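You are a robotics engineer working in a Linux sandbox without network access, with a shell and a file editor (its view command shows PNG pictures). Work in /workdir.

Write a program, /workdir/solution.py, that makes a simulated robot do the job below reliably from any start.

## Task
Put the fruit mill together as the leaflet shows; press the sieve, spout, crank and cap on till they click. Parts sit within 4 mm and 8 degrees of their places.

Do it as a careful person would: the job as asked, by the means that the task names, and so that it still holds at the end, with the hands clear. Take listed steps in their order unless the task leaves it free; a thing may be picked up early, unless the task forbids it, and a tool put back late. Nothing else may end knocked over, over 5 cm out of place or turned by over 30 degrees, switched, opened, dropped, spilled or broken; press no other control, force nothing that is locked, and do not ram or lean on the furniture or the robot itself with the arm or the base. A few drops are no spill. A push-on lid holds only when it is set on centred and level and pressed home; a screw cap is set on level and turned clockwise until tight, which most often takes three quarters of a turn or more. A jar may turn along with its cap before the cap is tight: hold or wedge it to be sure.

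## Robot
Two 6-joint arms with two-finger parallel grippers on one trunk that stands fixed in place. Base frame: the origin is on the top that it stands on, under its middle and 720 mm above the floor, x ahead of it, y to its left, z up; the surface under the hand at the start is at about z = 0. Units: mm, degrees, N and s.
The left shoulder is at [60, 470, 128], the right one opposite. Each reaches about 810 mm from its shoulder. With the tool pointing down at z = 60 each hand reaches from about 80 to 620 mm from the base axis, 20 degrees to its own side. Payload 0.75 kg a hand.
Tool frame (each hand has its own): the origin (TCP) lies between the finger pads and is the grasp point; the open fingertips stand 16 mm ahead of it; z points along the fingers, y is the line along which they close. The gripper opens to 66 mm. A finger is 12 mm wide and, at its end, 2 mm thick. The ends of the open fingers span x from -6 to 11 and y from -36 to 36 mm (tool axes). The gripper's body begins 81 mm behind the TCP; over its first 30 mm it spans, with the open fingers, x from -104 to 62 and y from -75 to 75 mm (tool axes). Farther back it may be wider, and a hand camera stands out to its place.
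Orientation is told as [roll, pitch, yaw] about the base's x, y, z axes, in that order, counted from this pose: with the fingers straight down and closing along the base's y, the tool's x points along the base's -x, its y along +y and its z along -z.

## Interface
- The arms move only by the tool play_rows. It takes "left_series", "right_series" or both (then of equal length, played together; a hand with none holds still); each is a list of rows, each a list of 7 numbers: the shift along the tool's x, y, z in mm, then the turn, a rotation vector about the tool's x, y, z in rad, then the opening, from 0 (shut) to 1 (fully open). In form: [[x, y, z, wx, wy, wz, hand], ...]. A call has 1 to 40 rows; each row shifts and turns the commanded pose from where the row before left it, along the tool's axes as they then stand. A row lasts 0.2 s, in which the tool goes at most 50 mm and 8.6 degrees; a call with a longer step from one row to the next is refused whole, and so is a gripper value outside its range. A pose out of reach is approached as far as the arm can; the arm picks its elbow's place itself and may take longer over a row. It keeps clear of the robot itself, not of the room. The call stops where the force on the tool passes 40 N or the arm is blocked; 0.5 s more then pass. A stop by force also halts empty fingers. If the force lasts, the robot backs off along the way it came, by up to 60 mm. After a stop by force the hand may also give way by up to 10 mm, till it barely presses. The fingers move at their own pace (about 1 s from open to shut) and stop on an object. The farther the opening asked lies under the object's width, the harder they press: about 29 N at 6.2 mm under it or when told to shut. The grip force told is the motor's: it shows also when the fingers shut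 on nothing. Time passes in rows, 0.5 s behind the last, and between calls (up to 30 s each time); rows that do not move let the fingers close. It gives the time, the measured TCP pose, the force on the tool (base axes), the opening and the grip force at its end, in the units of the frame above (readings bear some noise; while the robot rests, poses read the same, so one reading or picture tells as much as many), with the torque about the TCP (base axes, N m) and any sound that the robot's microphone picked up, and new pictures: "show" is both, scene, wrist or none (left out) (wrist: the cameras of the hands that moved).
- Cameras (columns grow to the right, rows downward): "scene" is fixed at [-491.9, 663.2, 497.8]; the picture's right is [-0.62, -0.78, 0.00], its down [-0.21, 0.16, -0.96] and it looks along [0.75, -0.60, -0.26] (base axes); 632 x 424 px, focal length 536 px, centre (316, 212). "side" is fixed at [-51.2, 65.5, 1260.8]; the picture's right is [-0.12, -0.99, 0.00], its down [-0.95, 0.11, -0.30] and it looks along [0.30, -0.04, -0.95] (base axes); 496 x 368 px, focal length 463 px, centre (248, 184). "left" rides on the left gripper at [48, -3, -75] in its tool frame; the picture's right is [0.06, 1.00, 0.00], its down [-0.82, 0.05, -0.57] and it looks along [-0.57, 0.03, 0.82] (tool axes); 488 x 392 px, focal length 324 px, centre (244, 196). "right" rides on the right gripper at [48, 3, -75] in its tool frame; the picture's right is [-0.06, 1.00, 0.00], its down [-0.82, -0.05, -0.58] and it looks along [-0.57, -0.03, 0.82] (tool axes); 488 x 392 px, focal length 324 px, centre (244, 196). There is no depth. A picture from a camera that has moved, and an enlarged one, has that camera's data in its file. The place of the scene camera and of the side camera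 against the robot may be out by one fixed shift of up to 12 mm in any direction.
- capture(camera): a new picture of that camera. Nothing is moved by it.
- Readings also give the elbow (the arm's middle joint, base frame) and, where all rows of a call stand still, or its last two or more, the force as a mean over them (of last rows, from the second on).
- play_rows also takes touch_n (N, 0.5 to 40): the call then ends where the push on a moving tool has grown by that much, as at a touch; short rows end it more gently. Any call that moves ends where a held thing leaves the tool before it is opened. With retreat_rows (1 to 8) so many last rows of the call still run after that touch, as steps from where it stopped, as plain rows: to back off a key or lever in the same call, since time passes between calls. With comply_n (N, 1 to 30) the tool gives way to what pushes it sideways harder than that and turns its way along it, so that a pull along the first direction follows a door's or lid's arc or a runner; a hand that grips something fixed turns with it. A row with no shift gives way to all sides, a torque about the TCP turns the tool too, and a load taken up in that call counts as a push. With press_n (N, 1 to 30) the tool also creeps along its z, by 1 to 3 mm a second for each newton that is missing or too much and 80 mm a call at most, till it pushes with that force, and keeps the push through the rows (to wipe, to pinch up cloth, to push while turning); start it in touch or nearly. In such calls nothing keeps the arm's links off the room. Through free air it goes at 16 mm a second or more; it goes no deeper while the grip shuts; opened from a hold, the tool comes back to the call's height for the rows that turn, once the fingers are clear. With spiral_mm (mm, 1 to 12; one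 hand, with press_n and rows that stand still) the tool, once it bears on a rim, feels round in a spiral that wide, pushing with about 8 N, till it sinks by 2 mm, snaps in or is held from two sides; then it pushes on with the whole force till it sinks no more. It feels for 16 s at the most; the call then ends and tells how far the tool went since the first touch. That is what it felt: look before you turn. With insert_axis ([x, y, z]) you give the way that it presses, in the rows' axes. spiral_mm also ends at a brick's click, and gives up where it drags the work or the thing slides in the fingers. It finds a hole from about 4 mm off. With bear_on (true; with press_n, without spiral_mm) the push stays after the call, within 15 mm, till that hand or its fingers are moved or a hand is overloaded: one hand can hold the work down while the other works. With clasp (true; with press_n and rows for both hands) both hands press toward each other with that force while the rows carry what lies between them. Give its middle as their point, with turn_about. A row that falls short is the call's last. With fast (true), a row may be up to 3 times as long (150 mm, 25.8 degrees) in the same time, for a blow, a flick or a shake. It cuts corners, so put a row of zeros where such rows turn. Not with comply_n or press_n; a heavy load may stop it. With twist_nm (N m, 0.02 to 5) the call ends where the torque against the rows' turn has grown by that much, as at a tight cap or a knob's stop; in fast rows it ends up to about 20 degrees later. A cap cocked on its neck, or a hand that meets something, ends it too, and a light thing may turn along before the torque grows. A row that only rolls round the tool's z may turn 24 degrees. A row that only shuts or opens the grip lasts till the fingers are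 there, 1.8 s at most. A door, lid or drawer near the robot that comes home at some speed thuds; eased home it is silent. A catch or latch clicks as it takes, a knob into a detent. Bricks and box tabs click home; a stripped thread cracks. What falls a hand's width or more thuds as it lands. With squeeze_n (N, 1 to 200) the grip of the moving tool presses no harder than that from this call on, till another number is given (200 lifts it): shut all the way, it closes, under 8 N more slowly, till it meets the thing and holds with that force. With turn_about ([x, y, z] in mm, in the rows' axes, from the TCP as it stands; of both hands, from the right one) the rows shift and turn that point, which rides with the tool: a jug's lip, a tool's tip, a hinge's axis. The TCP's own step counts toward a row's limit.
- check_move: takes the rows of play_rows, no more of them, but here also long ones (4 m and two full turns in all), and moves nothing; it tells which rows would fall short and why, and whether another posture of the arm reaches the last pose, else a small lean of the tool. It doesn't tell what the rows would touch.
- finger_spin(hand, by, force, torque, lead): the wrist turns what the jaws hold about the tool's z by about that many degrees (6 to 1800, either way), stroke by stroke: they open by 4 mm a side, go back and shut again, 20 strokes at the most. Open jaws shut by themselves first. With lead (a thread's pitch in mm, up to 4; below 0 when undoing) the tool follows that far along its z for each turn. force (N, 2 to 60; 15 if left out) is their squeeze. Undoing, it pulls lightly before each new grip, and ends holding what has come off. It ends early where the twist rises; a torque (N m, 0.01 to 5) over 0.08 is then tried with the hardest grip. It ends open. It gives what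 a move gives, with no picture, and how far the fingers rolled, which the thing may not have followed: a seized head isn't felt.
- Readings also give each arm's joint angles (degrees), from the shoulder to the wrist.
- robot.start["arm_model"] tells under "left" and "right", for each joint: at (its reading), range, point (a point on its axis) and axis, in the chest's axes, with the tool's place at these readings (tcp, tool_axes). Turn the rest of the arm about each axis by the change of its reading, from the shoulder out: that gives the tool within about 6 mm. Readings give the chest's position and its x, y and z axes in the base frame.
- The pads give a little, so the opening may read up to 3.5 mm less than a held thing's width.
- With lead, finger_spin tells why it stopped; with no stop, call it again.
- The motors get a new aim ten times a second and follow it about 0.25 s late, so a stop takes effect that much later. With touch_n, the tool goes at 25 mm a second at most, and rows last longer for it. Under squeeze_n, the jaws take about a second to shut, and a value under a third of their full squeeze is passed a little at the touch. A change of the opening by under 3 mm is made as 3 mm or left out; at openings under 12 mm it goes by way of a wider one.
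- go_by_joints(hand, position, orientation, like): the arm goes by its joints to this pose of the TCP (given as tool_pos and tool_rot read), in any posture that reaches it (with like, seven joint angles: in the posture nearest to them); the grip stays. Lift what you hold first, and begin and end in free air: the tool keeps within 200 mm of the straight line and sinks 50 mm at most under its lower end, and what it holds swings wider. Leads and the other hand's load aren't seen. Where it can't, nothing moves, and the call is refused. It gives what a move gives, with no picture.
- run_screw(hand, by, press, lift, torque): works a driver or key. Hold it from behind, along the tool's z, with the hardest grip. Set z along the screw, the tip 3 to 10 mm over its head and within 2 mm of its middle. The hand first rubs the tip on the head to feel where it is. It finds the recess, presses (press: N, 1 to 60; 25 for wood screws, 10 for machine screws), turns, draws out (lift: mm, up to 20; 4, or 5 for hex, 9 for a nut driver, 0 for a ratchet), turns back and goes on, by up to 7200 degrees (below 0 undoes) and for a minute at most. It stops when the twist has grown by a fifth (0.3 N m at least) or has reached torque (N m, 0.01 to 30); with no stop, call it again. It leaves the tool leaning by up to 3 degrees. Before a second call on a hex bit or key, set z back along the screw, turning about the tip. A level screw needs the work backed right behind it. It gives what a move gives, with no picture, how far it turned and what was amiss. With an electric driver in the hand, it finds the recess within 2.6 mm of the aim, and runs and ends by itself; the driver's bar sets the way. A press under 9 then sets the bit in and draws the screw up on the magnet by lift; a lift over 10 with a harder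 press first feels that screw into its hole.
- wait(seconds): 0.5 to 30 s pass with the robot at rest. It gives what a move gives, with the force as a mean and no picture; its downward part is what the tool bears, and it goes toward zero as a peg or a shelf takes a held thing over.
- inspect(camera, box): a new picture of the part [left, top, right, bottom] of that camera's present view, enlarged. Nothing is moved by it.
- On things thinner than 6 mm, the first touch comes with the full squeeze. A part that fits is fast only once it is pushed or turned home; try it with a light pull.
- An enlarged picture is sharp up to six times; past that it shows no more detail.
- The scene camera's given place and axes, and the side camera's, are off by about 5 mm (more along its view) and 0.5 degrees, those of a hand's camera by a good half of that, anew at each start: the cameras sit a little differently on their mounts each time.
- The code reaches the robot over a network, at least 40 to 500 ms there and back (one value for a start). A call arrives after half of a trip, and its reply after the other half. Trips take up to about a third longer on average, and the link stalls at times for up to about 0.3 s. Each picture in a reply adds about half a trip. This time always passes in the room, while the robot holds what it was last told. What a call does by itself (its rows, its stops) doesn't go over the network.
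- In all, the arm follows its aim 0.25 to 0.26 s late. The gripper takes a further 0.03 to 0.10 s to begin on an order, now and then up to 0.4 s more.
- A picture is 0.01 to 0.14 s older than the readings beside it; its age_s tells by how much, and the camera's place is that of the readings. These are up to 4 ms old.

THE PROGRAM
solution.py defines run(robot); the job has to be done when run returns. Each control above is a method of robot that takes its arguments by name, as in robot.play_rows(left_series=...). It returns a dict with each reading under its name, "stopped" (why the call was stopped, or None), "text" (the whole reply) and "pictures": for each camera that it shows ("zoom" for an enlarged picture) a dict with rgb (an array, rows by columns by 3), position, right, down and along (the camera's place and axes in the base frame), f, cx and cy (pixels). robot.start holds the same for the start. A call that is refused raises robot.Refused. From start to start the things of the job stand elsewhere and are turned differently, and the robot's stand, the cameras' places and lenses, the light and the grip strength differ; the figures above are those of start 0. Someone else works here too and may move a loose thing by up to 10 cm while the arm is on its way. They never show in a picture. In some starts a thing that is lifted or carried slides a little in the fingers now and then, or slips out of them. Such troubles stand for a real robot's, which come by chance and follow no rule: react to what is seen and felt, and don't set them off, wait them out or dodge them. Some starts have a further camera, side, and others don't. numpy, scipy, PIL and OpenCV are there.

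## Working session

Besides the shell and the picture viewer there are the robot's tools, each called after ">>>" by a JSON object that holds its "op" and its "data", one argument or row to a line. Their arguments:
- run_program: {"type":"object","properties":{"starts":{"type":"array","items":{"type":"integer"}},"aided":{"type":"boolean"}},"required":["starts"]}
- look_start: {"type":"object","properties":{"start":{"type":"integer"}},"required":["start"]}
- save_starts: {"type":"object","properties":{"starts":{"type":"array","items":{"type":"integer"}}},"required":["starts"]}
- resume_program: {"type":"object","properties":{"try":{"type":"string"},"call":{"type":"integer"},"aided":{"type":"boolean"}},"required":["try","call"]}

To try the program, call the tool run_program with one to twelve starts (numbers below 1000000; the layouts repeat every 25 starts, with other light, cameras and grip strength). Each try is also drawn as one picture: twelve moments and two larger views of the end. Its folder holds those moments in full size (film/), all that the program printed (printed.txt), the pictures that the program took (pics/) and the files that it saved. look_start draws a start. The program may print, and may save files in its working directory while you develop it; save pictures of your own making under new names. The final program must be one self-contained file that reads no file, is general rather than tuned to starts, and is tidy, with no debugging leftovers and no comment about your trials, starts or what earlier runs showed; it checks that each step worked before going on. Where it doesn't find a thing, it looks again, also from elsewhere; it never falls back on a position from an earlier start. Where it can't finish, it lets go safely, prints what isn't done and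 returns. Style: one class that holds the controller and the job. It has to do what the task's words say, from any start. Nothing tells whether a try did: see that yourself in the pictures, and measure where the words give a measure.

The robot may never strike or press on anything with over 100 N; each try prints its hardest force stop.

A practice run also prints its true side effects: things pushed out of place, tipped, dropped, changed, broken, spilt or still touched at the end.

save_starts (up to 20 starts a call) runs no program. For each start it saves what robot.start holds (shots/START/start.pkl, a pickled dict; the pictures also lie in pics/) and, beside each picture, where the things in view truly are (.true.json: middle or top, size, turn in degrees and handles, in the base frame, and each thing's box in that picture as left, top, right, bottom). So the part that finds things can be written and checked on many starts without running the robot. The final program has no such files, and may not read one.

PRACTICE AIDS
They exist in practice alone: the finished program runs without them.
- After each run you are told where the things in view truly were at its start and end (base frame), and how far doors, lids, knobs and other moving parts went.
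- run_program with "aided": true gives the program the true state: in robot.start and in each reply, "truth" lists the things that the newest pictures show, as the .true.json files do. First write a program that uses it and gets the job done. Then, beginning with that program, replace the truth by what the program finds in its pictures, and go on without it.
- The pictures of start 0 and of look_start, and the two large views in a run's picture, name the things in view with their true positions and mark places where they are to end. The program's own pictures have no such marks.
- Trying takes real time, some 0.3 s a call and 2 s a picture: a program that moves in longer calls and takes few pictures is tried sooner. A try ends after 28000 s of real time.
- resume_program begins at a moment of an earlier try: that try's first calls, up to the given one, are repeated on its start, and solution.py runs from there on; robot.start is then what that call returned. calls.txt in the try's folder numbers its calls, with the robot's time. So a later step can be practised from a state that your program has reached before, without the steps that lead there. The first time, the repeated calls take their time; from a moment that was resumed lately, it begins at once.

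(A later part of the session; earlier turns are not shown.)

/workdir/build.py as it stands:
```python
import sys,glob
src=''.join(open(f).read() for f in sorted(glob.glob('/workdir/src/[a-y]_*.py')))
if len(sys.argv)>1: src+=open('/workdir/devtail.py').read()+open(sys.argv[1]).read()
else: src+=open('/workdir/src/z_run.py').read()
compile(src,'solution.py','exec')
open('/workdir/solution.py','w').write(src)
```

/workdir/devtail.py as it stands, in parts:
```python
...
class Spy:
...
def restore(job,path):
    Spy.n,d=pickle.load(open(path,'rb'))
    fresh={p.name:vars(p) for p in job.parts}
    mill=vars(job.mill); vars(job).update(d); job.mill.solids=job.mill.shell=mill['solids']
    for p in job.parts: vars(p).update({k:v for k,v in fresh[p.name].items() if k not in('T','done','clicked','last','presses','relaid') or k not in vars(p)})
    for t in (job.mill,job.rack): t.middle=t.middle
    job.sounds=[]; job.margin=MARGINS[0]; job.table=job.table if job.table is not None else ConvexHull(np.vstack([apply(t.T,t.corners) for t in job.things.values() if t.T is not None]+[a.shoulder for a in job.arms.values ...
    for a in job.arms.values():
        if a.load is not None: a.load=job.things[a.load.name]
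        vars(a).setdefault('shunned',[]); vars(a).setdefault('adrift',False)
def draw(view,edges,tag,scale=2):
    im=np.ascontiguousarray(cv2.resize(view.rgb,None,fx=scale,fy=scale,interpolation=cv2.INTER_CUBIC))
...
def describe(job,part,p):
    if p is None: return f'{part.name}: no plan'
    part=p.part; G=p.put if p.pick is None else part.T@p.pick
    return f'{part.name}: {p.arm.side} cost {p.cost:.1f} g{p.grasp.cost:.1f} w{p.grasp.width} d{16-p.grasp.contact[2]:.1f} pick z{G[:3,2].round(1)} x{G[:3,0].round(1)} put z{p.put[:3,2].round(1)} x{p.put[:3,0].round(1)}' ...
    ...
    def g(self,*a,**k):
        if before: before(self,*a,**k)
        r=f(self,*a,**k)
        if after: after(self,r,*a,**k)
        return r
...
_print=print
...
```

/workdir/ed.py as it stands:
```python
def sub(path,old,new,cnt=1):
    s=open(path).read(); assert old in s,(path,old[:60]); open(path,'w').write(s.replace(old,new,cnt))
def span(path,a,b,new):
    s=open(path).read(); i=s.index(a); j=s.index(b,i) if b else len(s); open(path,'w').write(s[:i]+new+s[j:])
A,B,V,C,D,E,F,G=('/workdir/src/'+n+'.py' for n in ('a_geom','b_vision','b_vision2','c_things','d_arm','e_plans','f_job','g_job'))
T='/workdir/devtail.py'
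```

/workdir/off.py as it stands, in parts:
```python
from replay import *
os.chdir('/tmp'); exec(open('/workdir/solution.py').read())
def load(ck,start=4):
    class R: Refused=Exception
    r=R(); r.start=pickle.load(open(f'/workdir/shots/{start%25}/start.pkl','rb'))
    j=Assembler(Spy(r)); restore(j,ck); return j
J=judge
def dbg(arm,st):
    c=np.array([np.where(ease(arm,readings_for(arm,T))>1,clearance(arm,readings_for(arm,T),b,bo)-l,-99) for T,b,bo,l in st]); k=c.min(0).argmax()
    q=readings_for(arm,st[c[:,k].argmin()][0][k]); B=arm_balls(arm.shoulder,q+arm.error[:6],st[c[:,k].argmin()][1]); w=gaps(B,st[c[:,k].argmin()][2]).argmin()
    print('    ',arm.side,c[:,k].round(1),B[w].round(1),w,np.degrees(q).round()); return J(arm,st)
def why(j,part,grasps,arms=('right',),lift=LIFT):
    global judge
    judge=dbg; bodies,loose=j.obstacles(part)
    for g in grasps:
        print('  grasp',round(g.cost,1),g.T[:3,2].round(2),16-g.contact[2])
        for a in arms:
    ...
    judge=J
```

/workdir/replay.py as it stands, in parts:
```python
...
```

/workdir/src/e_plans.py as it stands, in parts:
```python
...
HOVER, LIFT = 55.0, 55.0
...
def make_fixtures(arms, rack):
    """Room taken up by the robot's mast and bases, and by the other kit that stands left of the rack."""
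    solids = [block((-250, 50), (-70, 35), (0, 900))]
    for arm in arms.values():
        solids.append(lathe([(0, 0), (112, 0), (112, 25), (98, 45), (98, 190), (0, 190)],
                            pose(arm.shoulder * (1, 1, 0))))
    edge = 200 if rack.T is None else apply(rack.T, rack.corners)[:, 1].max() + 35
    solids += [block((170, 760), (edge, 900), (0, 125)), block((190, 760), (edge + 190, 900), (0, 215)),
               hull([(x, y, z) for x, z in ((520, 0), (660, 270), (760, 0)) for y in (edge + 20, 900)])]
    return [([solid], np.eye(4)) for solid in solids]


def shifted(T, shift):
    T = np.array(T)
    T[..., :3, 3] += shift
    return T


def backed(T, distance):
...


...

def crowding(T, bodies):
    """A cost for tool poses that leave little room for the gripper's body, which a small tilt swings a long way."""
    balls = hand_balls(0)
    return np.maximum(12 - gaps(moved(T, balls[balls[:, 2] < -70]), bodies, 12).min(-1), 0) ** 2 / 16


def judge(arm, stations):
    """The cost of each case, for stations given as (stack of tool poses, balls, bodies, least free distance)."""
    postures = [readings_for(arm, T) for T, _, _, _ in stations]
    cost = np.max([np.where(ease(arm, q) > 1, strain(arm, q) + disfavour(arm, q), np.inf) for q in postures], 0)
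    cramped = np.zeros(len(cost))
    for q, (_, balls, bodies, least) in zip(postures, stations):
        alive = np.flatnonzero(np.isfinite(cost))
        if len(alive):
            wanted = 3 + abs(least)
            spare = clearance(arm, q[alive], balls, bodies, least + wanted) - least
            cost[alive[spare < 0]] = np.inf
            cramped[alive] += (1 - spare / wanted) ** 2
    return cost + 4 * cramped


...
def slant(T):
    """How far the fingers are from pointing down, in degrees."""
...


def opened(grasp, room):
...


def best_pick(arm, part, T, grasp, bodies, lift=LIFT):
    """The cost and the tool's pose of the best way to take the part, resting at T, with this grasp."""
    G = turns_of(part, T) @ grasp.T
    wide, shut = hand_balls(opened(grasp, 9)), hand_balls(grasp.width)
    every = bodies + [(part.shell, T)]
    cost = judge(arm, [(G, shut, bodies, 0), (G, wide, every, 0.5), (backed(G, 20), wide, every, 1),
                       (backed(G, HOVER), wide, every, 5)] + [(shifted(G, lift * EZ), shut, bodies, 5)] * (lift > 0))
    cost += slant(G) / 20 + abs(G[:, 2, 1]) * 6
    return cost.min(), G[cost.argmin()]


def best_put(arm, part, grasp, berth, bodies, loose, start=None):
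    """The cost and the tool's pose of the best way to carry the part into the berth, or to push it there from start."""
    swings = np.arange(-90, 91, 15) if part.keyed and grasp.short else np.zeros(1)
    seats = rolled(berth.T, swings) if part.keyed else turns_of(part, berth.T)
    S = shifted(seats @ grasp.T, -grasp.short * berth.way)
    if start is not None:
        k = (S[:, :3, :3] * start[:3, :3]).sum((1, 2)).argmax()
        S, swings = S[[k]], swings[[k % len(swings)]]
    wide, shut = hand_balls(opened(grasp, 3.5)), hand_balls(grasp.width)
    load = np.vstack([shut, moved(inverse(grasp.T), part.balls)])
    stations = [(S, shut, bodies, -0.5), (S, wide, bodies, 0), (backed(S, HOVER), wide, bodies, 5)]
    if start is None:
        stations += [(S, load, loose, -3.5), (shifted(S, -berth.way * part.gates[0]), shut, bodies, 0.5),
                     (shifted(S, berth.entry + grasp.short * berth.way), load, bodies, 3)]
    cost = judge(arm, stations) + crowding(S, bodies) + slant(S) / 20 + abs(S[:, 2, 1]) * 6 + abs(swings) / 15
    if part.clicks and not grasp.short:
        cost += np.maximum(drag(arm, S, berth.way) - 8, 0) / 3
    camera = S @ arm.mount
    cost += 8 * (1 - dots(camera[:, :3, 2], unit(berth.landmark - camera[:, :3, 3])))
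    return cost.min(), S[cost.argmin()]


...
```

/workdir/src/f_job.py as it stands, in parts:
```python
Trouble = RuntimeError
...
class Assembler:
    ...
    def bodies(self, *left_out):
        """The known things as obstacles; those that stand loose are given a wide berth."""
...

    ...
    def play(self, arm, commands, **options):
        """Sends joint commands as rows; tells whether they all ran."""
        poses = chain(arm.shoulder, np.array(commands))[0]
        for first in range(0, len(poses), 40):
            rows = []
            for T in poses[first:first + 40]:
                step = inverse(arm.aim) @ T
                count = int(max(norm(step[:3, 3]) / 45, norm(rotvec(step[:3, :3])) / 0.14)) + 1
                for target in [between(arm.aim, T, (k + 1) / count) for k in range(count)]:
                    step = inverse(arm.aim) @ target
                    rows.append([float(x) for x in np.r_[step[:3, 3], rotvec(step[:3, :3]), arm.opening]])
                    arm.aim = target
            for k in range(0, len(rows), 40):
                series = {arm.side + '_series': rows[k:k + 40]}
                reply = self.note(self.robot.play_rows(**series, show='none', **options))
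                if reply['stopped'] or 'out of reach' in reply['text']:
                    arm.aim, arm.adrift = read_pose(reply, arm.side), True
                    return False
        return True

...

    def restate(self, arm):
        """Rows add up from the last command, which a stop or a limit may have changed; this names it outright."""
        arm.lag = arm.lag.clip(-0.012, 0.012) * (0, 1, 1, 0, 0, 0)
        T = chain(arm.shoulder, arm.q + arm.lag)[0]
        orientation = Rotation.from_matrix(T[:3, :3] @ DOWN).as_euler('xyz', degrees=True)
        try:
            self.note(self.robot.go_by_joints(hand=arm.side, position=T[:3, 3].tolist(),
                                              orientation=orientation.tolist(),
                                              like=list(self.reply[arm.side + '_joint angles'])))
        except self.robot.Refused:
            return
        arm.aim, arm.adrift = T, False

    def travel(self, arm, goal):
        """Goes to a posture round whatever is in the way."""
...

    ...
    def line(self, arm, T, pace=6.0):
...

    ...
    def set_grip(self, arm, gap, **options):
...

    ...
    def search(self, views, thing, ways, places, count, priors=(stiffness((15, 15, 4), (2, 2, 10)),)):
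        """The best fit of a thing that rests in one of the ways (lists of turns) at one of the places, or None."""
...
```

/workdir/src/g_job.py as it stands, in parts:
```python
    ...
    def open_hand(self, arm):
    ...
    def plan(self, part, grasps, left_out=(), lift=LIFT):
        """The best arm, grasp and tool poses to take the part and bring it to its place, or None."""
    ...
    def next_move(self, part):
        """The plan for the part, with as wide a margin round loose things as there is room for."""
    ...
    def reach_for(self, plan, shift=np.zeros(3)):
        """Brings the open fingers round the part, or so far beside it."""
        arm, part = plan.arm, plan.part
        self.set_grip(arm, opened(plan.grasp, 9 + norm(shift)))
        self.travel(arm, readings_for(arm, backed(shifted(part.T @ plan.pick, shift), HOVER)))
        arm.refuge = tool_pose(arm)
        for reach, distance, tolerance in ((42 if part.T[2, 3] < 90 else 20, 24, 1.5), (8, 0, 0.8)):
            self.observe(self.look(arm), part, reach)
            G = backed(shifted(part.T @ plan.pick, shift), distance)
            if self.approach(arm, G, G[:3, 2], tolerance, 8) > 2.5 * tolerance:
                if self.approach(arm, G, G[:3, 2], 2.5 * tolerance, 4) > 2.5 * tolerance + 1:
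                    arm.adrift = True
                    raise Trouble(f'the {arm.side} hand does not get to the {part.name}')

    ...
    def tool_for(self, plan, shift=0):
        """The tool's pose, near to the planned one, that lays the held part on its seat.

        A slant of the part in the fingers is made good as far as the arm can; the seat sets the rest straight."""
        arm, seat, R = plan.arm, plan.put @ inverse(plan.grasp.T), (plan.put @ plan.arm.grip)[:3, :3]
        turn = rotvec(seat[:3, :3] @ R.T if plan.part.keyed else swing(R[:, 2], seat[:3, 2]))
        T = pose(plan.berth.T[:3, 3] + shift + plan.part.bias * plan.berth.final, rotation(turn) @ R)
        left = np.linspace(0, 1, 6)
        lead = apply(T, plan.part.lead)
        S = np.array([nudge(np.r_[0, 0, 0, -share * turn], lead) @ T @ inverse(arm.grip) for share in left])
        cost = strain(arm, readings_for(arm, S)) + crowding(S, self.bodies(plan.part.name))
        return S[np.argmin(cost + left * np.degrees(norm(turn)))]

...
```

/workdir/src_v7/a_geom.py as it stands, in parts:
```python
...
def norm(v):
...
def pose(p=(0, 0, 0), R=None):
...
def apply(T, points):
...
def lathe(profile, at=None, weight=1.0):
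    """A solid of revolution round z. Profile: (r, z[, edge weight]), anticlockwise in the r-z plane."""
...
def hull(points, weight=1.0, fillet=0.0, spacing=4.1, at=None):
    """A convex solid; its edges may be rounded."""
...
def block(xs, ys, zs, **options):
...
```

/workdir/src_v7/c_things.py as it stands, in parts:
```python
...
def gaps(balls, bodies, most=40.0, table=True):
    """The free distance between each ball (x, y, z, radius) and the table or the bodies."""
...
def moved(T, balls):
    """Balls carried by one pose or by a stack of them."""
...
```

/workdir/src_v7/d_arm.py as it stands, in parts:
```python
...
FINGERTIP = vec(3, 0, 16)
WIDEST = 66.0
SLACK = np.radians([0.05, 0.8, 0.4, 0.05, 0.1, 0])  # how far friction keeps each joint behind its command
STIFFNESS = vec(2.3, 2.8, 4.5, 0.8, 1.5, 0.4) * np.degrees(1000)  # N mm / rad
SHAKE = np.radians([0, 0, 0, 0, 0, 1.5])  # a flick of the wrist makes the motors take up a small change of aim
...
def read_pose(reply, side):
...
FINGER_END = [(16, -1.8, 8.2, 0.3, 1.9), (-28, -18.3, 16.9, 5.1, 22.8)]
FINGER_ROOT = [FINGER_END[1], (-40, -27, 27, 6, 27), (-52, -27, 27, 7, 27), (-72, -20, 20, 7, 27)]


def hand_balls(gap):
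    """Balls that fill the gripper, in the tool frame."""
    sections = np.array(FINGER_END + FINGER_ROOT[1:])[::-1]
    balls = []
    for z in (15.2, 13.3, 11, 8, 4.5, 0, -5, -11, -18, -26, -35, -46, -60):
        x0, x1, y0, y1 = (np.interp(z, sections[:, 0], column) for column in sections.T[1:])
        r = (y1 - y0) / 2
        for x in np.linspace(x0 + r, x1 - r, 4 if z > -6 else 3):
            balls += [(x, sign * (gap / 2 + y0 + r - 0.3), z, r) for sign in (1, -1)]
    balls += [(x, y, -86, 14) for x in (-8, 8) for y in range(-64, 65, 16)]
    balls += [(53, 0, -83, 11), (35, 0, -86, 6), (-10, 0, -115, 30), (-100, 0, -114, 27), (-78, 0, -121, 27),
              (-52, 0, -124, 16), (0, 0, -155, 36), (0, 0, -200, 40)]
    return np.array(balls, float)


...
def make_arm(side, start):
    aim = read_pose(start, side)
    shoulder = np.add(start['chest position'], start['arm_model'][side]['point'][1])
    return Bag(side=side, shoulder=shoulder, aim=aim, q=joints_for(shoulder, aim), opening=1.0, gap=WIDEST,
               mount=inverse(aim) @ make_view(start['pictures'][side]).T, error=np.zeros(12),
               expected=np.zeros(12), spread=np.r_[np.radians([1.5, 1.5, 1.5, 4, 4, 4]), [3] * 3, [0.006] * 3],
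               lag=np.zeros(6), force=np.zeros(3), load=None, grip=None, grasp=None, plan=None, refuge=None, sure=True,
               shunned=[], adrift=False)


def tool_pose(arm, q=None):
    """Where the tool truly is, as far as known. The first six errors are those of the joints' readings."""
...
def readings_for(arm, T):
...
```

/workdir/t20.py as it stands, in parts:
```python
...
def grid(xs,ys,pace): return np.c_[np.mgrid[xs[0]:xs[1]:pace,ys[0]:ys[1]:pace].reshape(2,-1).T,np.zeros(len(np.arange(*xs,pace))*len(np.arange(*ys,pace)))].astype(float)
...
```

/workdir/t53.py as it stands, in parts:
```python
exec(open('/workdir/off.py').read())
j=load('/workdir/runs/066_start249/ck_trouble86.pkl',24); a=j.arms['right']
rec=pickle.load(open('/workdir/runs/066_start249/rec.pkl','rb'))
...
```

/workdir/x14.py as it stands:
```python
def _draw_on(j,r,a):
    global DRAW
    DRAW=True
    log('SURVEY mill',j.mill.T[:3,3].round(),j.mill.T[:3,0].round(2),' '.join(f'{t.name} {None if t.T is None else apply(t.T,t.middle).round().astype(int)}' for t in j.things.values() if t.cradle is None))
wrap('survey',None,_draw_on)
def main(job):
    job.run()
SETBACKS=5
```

>>> {"op": "run_program", "data": {
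  "starts": [249],
  "aided": true
}}

```text
start 249: the program ran to its end; ended at 39 s after 662 calls; force stops 0; side effects: none; picture: runs/067_start249/film.png
truly, at the start (base frame, mm): pulp bowl middle [404.0, -281.0, 24.0], turned 39.0 degrees; peel cup middle [75.0, -322.0, 26.0], turned 120.0 degrees; auger middle [171.0, 27.0, 40.0], turned -84.0 degrees; mill seal middle [322.0, 134.0, 40.0], turned -1.0 degrees; brass collar middle [318.0, 77.0, 40.0], turned -113.0 degrees; hopper middle [316.0, -436.0, 45.0], turned -136.0 degrees; pusher middle [187.0, -171.0, 49.0], turned -169.0 degrees; cone sieve middle [239.0, 92.0, 40.0], turned 100.0 degrees; peel spout middle [259.0, -7.0, 40.0], turned 100.0 degrees; crank middle [385.0, 15.0, 41.0], turned 12.0 degrees; crank cap middle [395.0, 103.0, 40.0], turned 105.0 degrees; drying rack middle [296.0, 52.0, 17.0], turned -78.0 degrees; spindle middle [285.0, 257.0, 65.0], turned -90.0 degrees; leaflet middle [584.0, -160.0, 133.0], turned -90.0 degrees; wing nut middle [365.0, 254.0, 19.0], turned -90.0 degrees; hopper holder middle [306.0, -467.0, 11.0], turned -101.0 degrees
truly, at the end (base frame, mm): pulp bowl middle [404.0, -281.0, 24.0], turned 39.0 degrees; peel cup middle [75.0, -322.0, 26.0], turned 120.0 degrees; auger middle [171.0, 27.0, 40.0], turned -84.0 degrees; mill seal middle [322.0, 134.0, 40.0], turned -1.0 degrees; brass collar middle [318.0, 77.0, 40.0], turned -113.0 degrees; hopper middle [316.0, -436.0, 45.0], turned -136.0 degrees; pusher middle [187.0, -171.0, 49.0], turned -169.0 degrees; cone sieve middle [239.0, 92.0, 40.0], turned 100.0 degrees; peel spout middle [259.0, -7.0, 40.0], turned 100.0 degrees; crank middle [385.0, 15.0, 41.0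], turned 12.0 degrees; crank cap middle [395.0, 103.0, 40.0], turned 105.0 degrees; drying rack middle [296.0, 52.0, 17.0], turned -78.0 degrees; spindle middle [285.0, 257.0, 65.0], turned -90.0 degrees; leaflet middle [584.0, -160.0, 133.0], turned -90.0 degrees; hopper holder middle [306.0, -467.0, 11.0], turned -101.0 degrees; wing nut middle [365.0, 254.0, 19.0], turned -90.0 degrees
every row is in reach
every row is in reach
calls 662 real 75
```

```bash
cd /workdir; cat > t54.py <<'EOF'
exec(open('/workdir/off.py').read())
import collections
j=load('/workdir/runs/066_start249/ck_trouble86.pkl',24); a=j.arms['right']
G=pickle.load(open('/workdir/runs/067_start249/guard.pkl','rb'))
c=collections.Counter(re.sub(r'[\d.]+','#',t)[:200] for _,_,_,t in G)
for k,v in c.most_common(8): _print(v,repr(k))
_print([t for _,_,_,t in G if 'body' in t][:2])
EOF
python3 t54.py
```

```text
380 "right hand would fall short: row # (row #: the arm would meet the robot's body; short by # mm and # degrees; no clear posture reaches the last pose from here)"
249 'every row is in reach'
9 "right hand would fall short: row # (row #: the arm would meet the robot's body; short by # mm and # degrees; no clear posture reaches the last pose from here; it does with the tool turned by [-#, -#, "
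8 "right hand would fall short: row # (row #: the arm would meet the robot's body; short by # mm and # degrees; no clear posture reaches the last pose from here; it does with the tool turned by [-#, #, -"
5 "right hand would fall short: row # (row #: the arm would meet the robot's body; short by # mm and # degrees; no clear posture reaches the last pose from here; it does with the tool turned by [#, #, -#"
4 "right hand would fall short: row # (row #: the arm would meet the robot's body; short by # mm and # degrees; no clear posture reaches the last pose from here; it does with the tool turned by [-#, #, #"
2 'right hand would fall short: row # (row #: joint # at its end (# is at the shoulder); short by # mm and # degrees; no clear posture reaches the last pose from here; it does with the tool turned by [#,'
2 "right hand would fall short: row # (row #: the arm would meet the robot's body; short by # mm and # degrees; no clear posture reaches the last pose from here; it does with the tool turned by [#, -#, -"
["right hand would fall short: row 21 (row 21: the arm would meet the robot's body; short by 74.0 mm and 0.0 degrees; no clear posture reaches the last pose from here)", "right hand would fall short: row 21 (row 21: the arm would meet the robot's body; short by 72.0 mm and 0.0 degrees; no clear posture reaches the last pose from here)"]
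```

```bash
cd /workdir; cat > t54.py <<'EOF'
exec(open('/workdir/off.py').read())
import matplotlib; matplotlib.use('Agg'); import matplotlib.pyplot as plt
j=load('/workdir/runs/066_start249/ck_trouble86.pkl',24); a=j.arms['right']
G=pickle.load(open('/workdir/runs/067_start249/guard.pkl','rb'))
S=[]
for gap,A,d,t in G:
    m=re.search(r"row 21: the arm would meet the robot's body; short by ([\d.]+)",t)
    if m: S.append((gap,shifted(A,-(180-float(m[1]))*d),1))
    elif 'every row' in t: S.append((gap,shifted(A,-180*d),0))
pickle.dump(S,open('/workdir/guard.pkl','wb'))
f,ax=plt.subplots(1,3,figsize=(16,6))
for gap,T,hit in S:
    B=hand_balls(gap); W=moved(T,B); g=gaps(W,j.fixtures[1:2],200); k=g.argmin(); w=W[k]; r=norm((w[:3]-a.shoulder)[:2])-w[3]
    col='g' if not hit else 'r' if B[k,2]>-70 else 'b'
    ax[0].plot(r,w[2],'.',c=col); ax[1].plot(g.min(),w[2],'.',c=col)
    if hit: ax[2].plot(g.min(),B[k,2]+np.random.randn(),'.',c=col)
for x in ax: x.grid()
plt.tight_layout(); plt.savefig('/workdir/pics/g.png',dpi=80)
EOF
python3 t54.py
```

```text
Traceback (most recent call last):
  File "/workdir/t54.py", line 2, in <module>
    import matplotlib; matplotlib.use('Agg'); import matplotlib.pyplot as plt
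    ^^^^^^^^^^^^^^^^^
ModuleNotFoundError: No module named 'matplotlib'
```

View /workdir/pics/g.png

```text
The path /workdir/pics/g.png does not exist. Please provide a valid path.
```

```bash
cd /workdir; cat > t54.py <<'EOF'
exec(open('/workdir/off.py').read())
j=load('/workdir/runs/066_start249/ck_trouble86.pkl',24); a=j.arms['right']
G=pickle.load(open('/workdir/runs/067_start249/guard.pkl','rb'))
S=[]
for gap,A,d,t in G:
    m=re.search(r"row 21: the arm would meet the robot's body; short by ([\d.]+)",t)
    if m: S.append((gap,shifted(A,-(180-float(m[1]))*d),1))
    elif 'every row' in t: S.append((gap,shifted(A,-180*d),0))
pickle.dump(S,open('/workdir/guard.pkl','wb'))
im=np.full((640,1200,3),255,np.uint8)
for x in range(40,160,10): cv2.line(im,((x-40)*5,0),((x-40)*5,640),(220,220,220)); cv2.putText(im,str(x),((x-40)*5,635),0,.4,(0,0,0))
for x in range(-40,80,10): cv2.line(im,(600+(x+40)*5,0),(600+(x+40)*5,640),(220,220,220)); cv2.putText(im,str(x),(600+(x+40)*5,635),0,.4,(0,0,0))
for z in range(0,320,20): cv2.line(im,(0,620-2*z),(1200,620-2*z),(220,220,220)); cv2.putText(im,str(z),(0,620-2*z),0,.4,(0,0,0))
for gap,T,hit in S:
    B=hand_balls(gap); W=moved(T,B); g=gaps(W,j.fixtures[1:2],200); k=g.argmin(); w=W[k]; r=norm((w[:3]-a.shoulder)[:2])-w[3]
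    col=(0,160,0) if not hit else (0,0,255) if B[k,2]>-70 else (255,0,0)
    cv2.circle(im,(int((r-40)*5),int(620-2*w[2])),3,col,-1); cv2.circle(im,(int(600+(g.min()+40)*5),int(620-2*w[2])),3,col,-1)
cv2.imwrite('/workdir/pics/g.png',im)
EOF
python3 t54.py
```

```text
(no output)
```

View /workdir/pics/g.png

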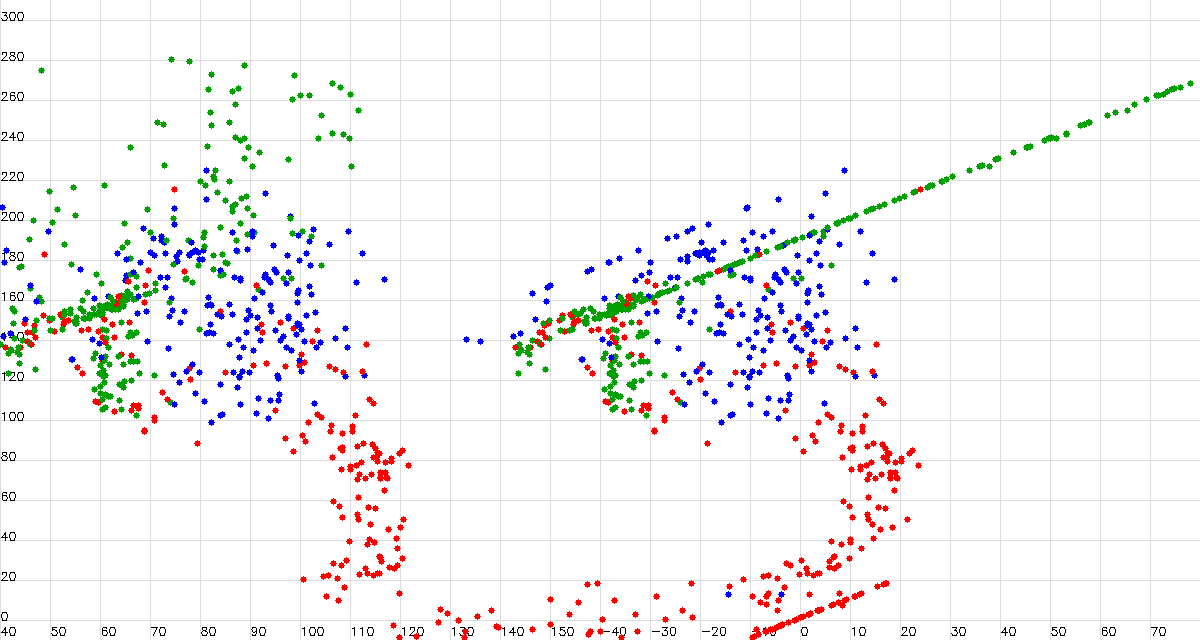

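```bash
cd /workdir; grep -n "def gaps" -A24 src/*.py | cut -d- -f3- | head -40; grep -n "def lathe" -A12 src/*.py | cut -d- -f3-; cat > t55.py <<'EOF'
exec(open('/workdir/off.py').read())
j=load('/workdir/runs/066_start249/ck_trouble86.pkl',24); a=j.arms['right']
S=pickle.load(open('/workdir/guard.pkl','rb'))
for prof in ([(112,0),(112,25),(98,45),(98,190)],[(118,0),(118,95),(106,125),(106,190)],[(118,0),(118,190)],[(120,0),(120,95),(112,125),(112,200)],[(116,0),(116,100),(100,200)]):
    b=[([lathe([(0,0)]+prof+[(0,prof[-1][1])],pose(a.shoulder*(1,1,0)))],np.eye(4))]
    g=np.array([gaps(moved(T,hand_balls(gap)),b,200,False).min() for gap,T,hit in S if hit])
    _print(prof,np.percentile(g,[5,25,50,75,90,95,99,100]).round(1))
EOF
python3 t55.py; grep -h "grip " runs/06[0-6]*/log.txt | awk '$3>0 && $5>$3+3' | head
```

```text
src/c_things.py:168:def gaps(balls, bodies, most=40.0, table=True):
    """The free distance between each ball (x, y, z, radius) and the table or the bodies."""
    flat = balls.reshape(-1, 4)
    free = np.minimum(flat[:, 2] - flat[:, 3] if table else np.full(len(flat), np.inf), most)
    for solids, T in bodies:
        centres = apply(T, [s.centre for s in solids])
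        middle = centres.mean(0)
        extent = max(norm(c - middle) + s.radius for c, s in zip(centres, solids))
        close = np.flatnonzero(np.linalg.norm(flat[:, :3] - middle, axis=1) - flat[:, 3] < extent + most)
        P, radius = apply(inverse(T), flat[close, :3]), flat[close, 3]
        for solid in solids:
            near = np.flatnonzero(np.linalg.norm(P - solid.centre, axis=1) - radius - solid.radius < free[close])
            if len(near):
                free[close[near]] = np.minimum(free[close[near]], distance_to(solid, P[near]) - radius[near])
    return free.reshape(balls.shape[:-1])


def footing(thing, places):
    """How far inside a thing's board each of the places lies."""
    P, board = apply(inverse(thing.T), places), thing.solids[0].points
    return np.minimum(P - board.min(0), board.max(0) - P)[:, :2].min(1)


def moved(T, balls):
    """Balls carried by one pose or by a stack of them."""
src/a_geom.py:95:def lathe(profile, at=None, weight=1.0):
    """A solid of revolution round z. Profile: (r, z[, edge weight]), anticlockwise in the r-z plane."""
    at = np.eye(4) if at is None else at
    rz = np.array([p[:2] for p in profile], float)
    closed = np.allclose(rz[0], rz[-1])
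    run = unit(np.diff(rz, axis=0))
    normal = np.c_[run[:, 1], -run[:, 0]]
    rims = []
    for i in range(0 if closed else 1, len(rz) - 1):
        w = weight * (profile[i][2] if len(profile[i]) > 2 else 1.0)
        r, z = rz[i]
        if w <= 0 or r <= 0:
            continue
[(112, 0), (112, 25), (98, 45), (98, 190)] [-46.6 -21.2  -3.8   8.   15.1  17.9  21.4  24.2]
[(118, 0), (118, 95), (106, 125), (106, 190)] [-51.3 -29.1 -12.2  -5.8  -2.2  -0.5   2.3  24.2]
[(118, 0), (118, 190)] [-61.3 -36.5 -21.4  -8.4  -2.9  -1.    2.   24.2]
[(120, 0), (120, 95), (112, 125), (112, 200)] [-59.2 -34.7 -17.9  -8.9  -4.2  -2.5   0.3  14.2]
[(116, 0), (116, 100), (100, 200)] [-57.2 -32.1 -13.8  -5.1  -0.2   1.4   4.3  14.2]
[88]   grip 21.2 -> 50.6 25.2
```

```bash
cd /workdir; python3 - <<'EOF'
from ed import *
sub(D,'''    shoulder = np.add(start['chest position'], start['arm_model'][side]['point'][1])
    return Bag(side=side, shoulder=shoulder,''','''    shoulder = np.add(start['chest position'], start['arm_model'][side]['point'][1])
    base = [lathe(BASE_GUARD)], pose(shoulder * (1, 1, 0))
    return Bag(side=side, shoulder=shoulder,''')
sub(D,'''shunned=[], adrift=False)''','''shunned=[], adrift=False, base=base)''')
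sub(D,'''WIDEST = 66.0
''','''WIDEST = 66.0
BASE_GUARD = [(0, 0), (118, 0), (118, 95), (106, 125), (106, 200), (0, 200)]  # the robot keeps its hands out of this
''')
span(E,'''    solids = [block((-250, 50), (-70, 35), (0, 900))]''','''def shifted''','''    edge = 200 if rack.T is None else apply(rack.T, rack.corners)[:, 1].max() + 35
    solids = [block((-250, 50), (-70, 35), (0, 900)), block((170, 760), (edge, 900), (0, 125)),
              block((190, 760), (edge + 190, 900), (0, 215)),
              hull([(x, y, z) for x, z in ((520, 0), (660, 270), (760, 0)) for y in (edge + 20, 900)])]
    return [([solid], np.eye(4)) for solid in solids] + [arm.base for arm in arms.values()]


''')
span(E,'def crowding','def judge','''def crowding(T, balls, bodies):
    """A cost for tool poses that leave the balls less room than the arm's errors may use up."""
    return np.maximum(12 - gaps(moved(T, balls), bodies, 12, False).min(-1), 0) ** 2 / 16


''')
sub(E,'''    cost += slant(G) / 20 + abs(G[:, 2, 1]) * 6
''','''    cost += crowding(G, wide, [arm.base]) + slant(G) / 20 + abs(G[:, 2, 1]) * 6
''')
sub(E,'''    cost = judge(arm, stations) + crowding(S, bodies) + slant(S) / 20 + abs(S[:, 2, 1]) * 6 + abs(swings) / 15
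''','''    cost = judge(arm, stations) + crowding(S, HAND_BODY, bodies)
    cost += slant(S) / 20 + abs(S[:, 2, 1]) * 6 + abs(swings) / 15
''')
sub(G,'''crowding(S, self.bodies(plan.part.name))''','''crowding(S, HAND_BODY, self.bodies(plan.part.name))''')
sub(D,'''    balls += [(x, y, -86, 14) for x in (-8, 8) for y in range(-64, 65, 16)]
    balls += [(53, 0, -83, 11), (35, 0, -86, 6), (-10, 0, -115, 30), (-100, 0, -114, 27), (-78, 0, -121, 27),
              (-52, 0, -124, 16), (0, 0, -155, 36), (0, 0, -200, 40)]
    return np.array(balls, float)
''','''    return np.vstack([balls, HAND_BODY])
''')
sub(D,'''(-72, -20, 20, 7, 27)]
''','''(-72, -20, 20, 7, 27)]
HAND_BODY = np.array([(x, y, -86, 14) for x in (-8, 8) for y in range(-64, 65, 16)]
                     + [(53, 0, -83, 11), (35, 0, -86, 6), (-10, 0, -115, 30), (-100, 0, -114, 27), (-78, 0, -121, 27),
                        (-52, 0, -124, 16), (0, 0, -155, 36), (0, 0, -200, 40)], float)
''')
sub(F,'''                if reply['stopped'] or 'out of reach' in reply['text']:
                    arm.aim, arm.adrift = read_pose(reply, arm.side), True
                    return False
''','''                fell_short = 'out of reach' in reply['text']
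                if fell_short:
                    self.forget_lag(arm)
                if fell_short or reply['stopped']:
                    arm.aim, arm.adrift = read_pose(reply, arm.side), True
                    return False
''')
sub(F,'''    def restate(self, arm):
        """Rows add up from the last command, which a stop or a limit may have changed; this names it outright."""
        arm.lag = arm.lag.clip(-0.012, 0.012) * (0, 1, 1, 0, 0, 0)
''','''    def forget_lag(self, arm):
        """Keeps only so much of the learnt sag as weight can account for."""
        arm.lag = arm.lag.clip(-0.012, 0.012) * (0, 1, 1, 0, 0, 0)

    def restate(self, arm):
        """Rows add up from the last command, which a stop or a limit may have changed; this names it outright."""
        self.forget_lag(arm)
''')
sub(G,'''        self.set_grip(arm, opened(plan.grasp, 9 + norm(shift)))
        self.travel(''','''        self.set_grip(arm, opened(plan.grasp, 9 + norm(shift)))
        if arm.gap > arm.opening * WIDEST + 6:
            arm.refuge = backed(tool_pose(arm), HOVER)
            self.open_hand(arm)
            raise Trouble(f'something is between the {arm.side} fingers')
        self.travel(''')
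sub(T,'''        vars(a).setdefault('shunned',[]); vars(a).setdefault('adrift',False)
''','''        vars(a).setdefault('shunned',[]); vars(a).setdefault('adrift',False); a.base=([lathe(BASE_GUARD)],pose(a.shoulder*(1,1,0)))
    job.fixtures=make_fixtures(job.arms,job.rack)
''')
EOF
python3 build.py x14.py; awk 'length>120' src/*.py; cat > t56.py <<'EOF'
exec(open('/workdir/off.py').read())
j=load('/workdir/runs/066_start249/ck_bowl.pkl',24); a=j.arms['right']; cup=j.things['cup']
for xy in ((75,-322),(21,-324),(60,-335),(130,-355),(190,-470),(-20,-340),(100,-340),(170,-560)):
    cup.T=pose((*xy,0)); cup.relaid=0; t=time.time()
    try:
        p=j.next_move(cup); G=p.part.T@p.pick
        _print(xy,round(norm(np.r_[xy]-a.shoulder[:2])),describe(j,cup,p),'guard',gaps(moved(G,hand_balls(opened(p.grasp,9))),[a.base],99,False).min().round(),np.degrees(readings_for(a,G)).round(),round(time.time()-t))
    except Trouble as e: _print(xy,round(norm(np.r_[xy]-a.shoulder[:2])),e)
EOF
python3 t56.py
```

```text
(75, -322) 149 cup: right cost 10.2 g5.5 w3.2 d9.0 pick z[-0.3 -0.2 -0.9] x[ 0.8  0.5 -0.3] put z[-0.1  0.3 -0.9] x[ 0.2 -0.9 -0.3] guard 15.0 [  72.  -14.  145.   16.   66. -143.] 0
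(21, -324) 151 cup: right cost 15.7 g16.0 w3.2 d9.0 pick z[-0.6 -0.3 -0.8] x[ 0.7  0.4 -0.6] put z[-0.2  0.6 -0.8] x[ 0.3 -0.7 -0.6] STATION [ 170. -280.    0.] z[0. 0. 1.] guard 15.0 [  74.   -3.  142.   29.   75. -149.] 1
(60, -335) 135 cup: right cost 14.7 g16.0 w3.2 d9.0 pick z[-0.6 -0.3 -0.8] x[ 0.7  0.4 -0.6] put z[-0.2  0.6 -0.8] x[ 0.3 -0.7 -0.6] STATION [ 170. -280.    0.] z[0. 0. 1.] guard 13.0 [  64.   -2.  142.   23.   77. -155.] 1
(130, -355) 135 cup: right cost 11.6 g5.5 w3.2 d9.0 pick z[-0.3 -0.2 -0.9] x[-0.7 -0.6  0.3] put z[-0.2 -0.3 -0.9] x[-0.6 -0.7  0.3] guard 11.0 [ 57. -14. 145.   7.  69.  17.] 0
(190, -470) 130 cup: right cost 14.5 g5.5 w3.2 d9.0 pick z[-0.3  0.2 -0.9] x[-0.8  0.5  0.3] put z[-0.2 -0.3 -0.9] x[-0.6 -0.7  0.3] guard 5.0 [ -5. -15. 146.  10.  68.  23.] 0
(-20, -340) 153 the cup cannot be taken where it lies
(100, -340) 136 cup: right cost 11.5 g5.5 w3.2 d9.0 pick z[-0.3 -0.2 -0.9] x[-0.7 -0.6  0.3] put z[-0.2 -0.3 -0.9] x[-0.6 -0.7  0.3] guard 11.0 [ 66. -14. 145.  11.  68.  24.] 0
(170, -560) 142 cup: right cost 8.6 g2.5 w49.8 d8.0 pick z[-0.3  0.1 -0.9] x[-0.9  0.3  0.3] put z[-0.2 -0.3 -0.9] x[-0.5 -0.8  0.3] guard 10.0 [-34. -13. 145.  -4.  69.  -8.] 0
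```

```bash
cd /workdir; (timeout 570 python3 p1.py "range(0,25,2)" > a0.out 2>&1 & timeout 570 python3 p1.py "range(1,25,2)" > a1.out 2>&1; wait); sort -n a0.out a1.out
```

```text
0 [ 355. -178.] colL10 cap13 hop1 pus1
1 [ 355. -128.] hop7>110,-160 capL11 hop3 pus5
2 [ 355. -178.] colL10 cap13 hop1 pus1
3 [ 355. -178.] colL10 capL15 hop1 pus1
4 [ 355. -178.] colL10 cap15 hop1 pus1
5 [ 355. -228.] col11>250,-214 cap12 hop1 pus10
6 [ 305. -128.] cra10 capL10 hop1 pus1
7 [ 305. -128.] hop4>150,-120 cup14 capL10 hop1 pus1
8 [ 305. -128.] capL10 hop8 pus1
9 [ 355. -178.] colL10 capL15 hop8 pus1
10 [ 355. -128.] cra9 capL11 hop4 pus5
11 [ 305. -128.] cra10 capL10 hop1 pus1
12 [ 305. -128.] capL10 hop4 pus9
13 [ 305. -128.] cra10 capL10 hop1 pus1
14 [ 305. -128.] cra10 capL10 hop4 pus1
15 [ 355. -128.] hop4>290,-440 sea14 cra14 capL11 hop1 pus13>186,-238 pus10
16 [ 355. -178.] hop4>210,-260 colL10 cap14 hop1 pus1
17 [ 305. -128.] capL10 hop1 pus1
18 [ 355. -278.] pus4>230,-460 col13 hop1 pus1
19 [ 355. -178.] pus4>210,-300 colL10 cap14 hop4 pus1
20 [ 305. -128.] capL10 hop1 pus1
21 [ 355. -178.] colL10 capL15 hop8 pus1
22 [ 355. -228.] col10>250,-214 hop1 pus1
23 [ 305. -228.] col9 hop1 pus1
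24 [ 305. -128.] cup11 hop4>110,-260 cra10 capL10 hop1 pus1
```

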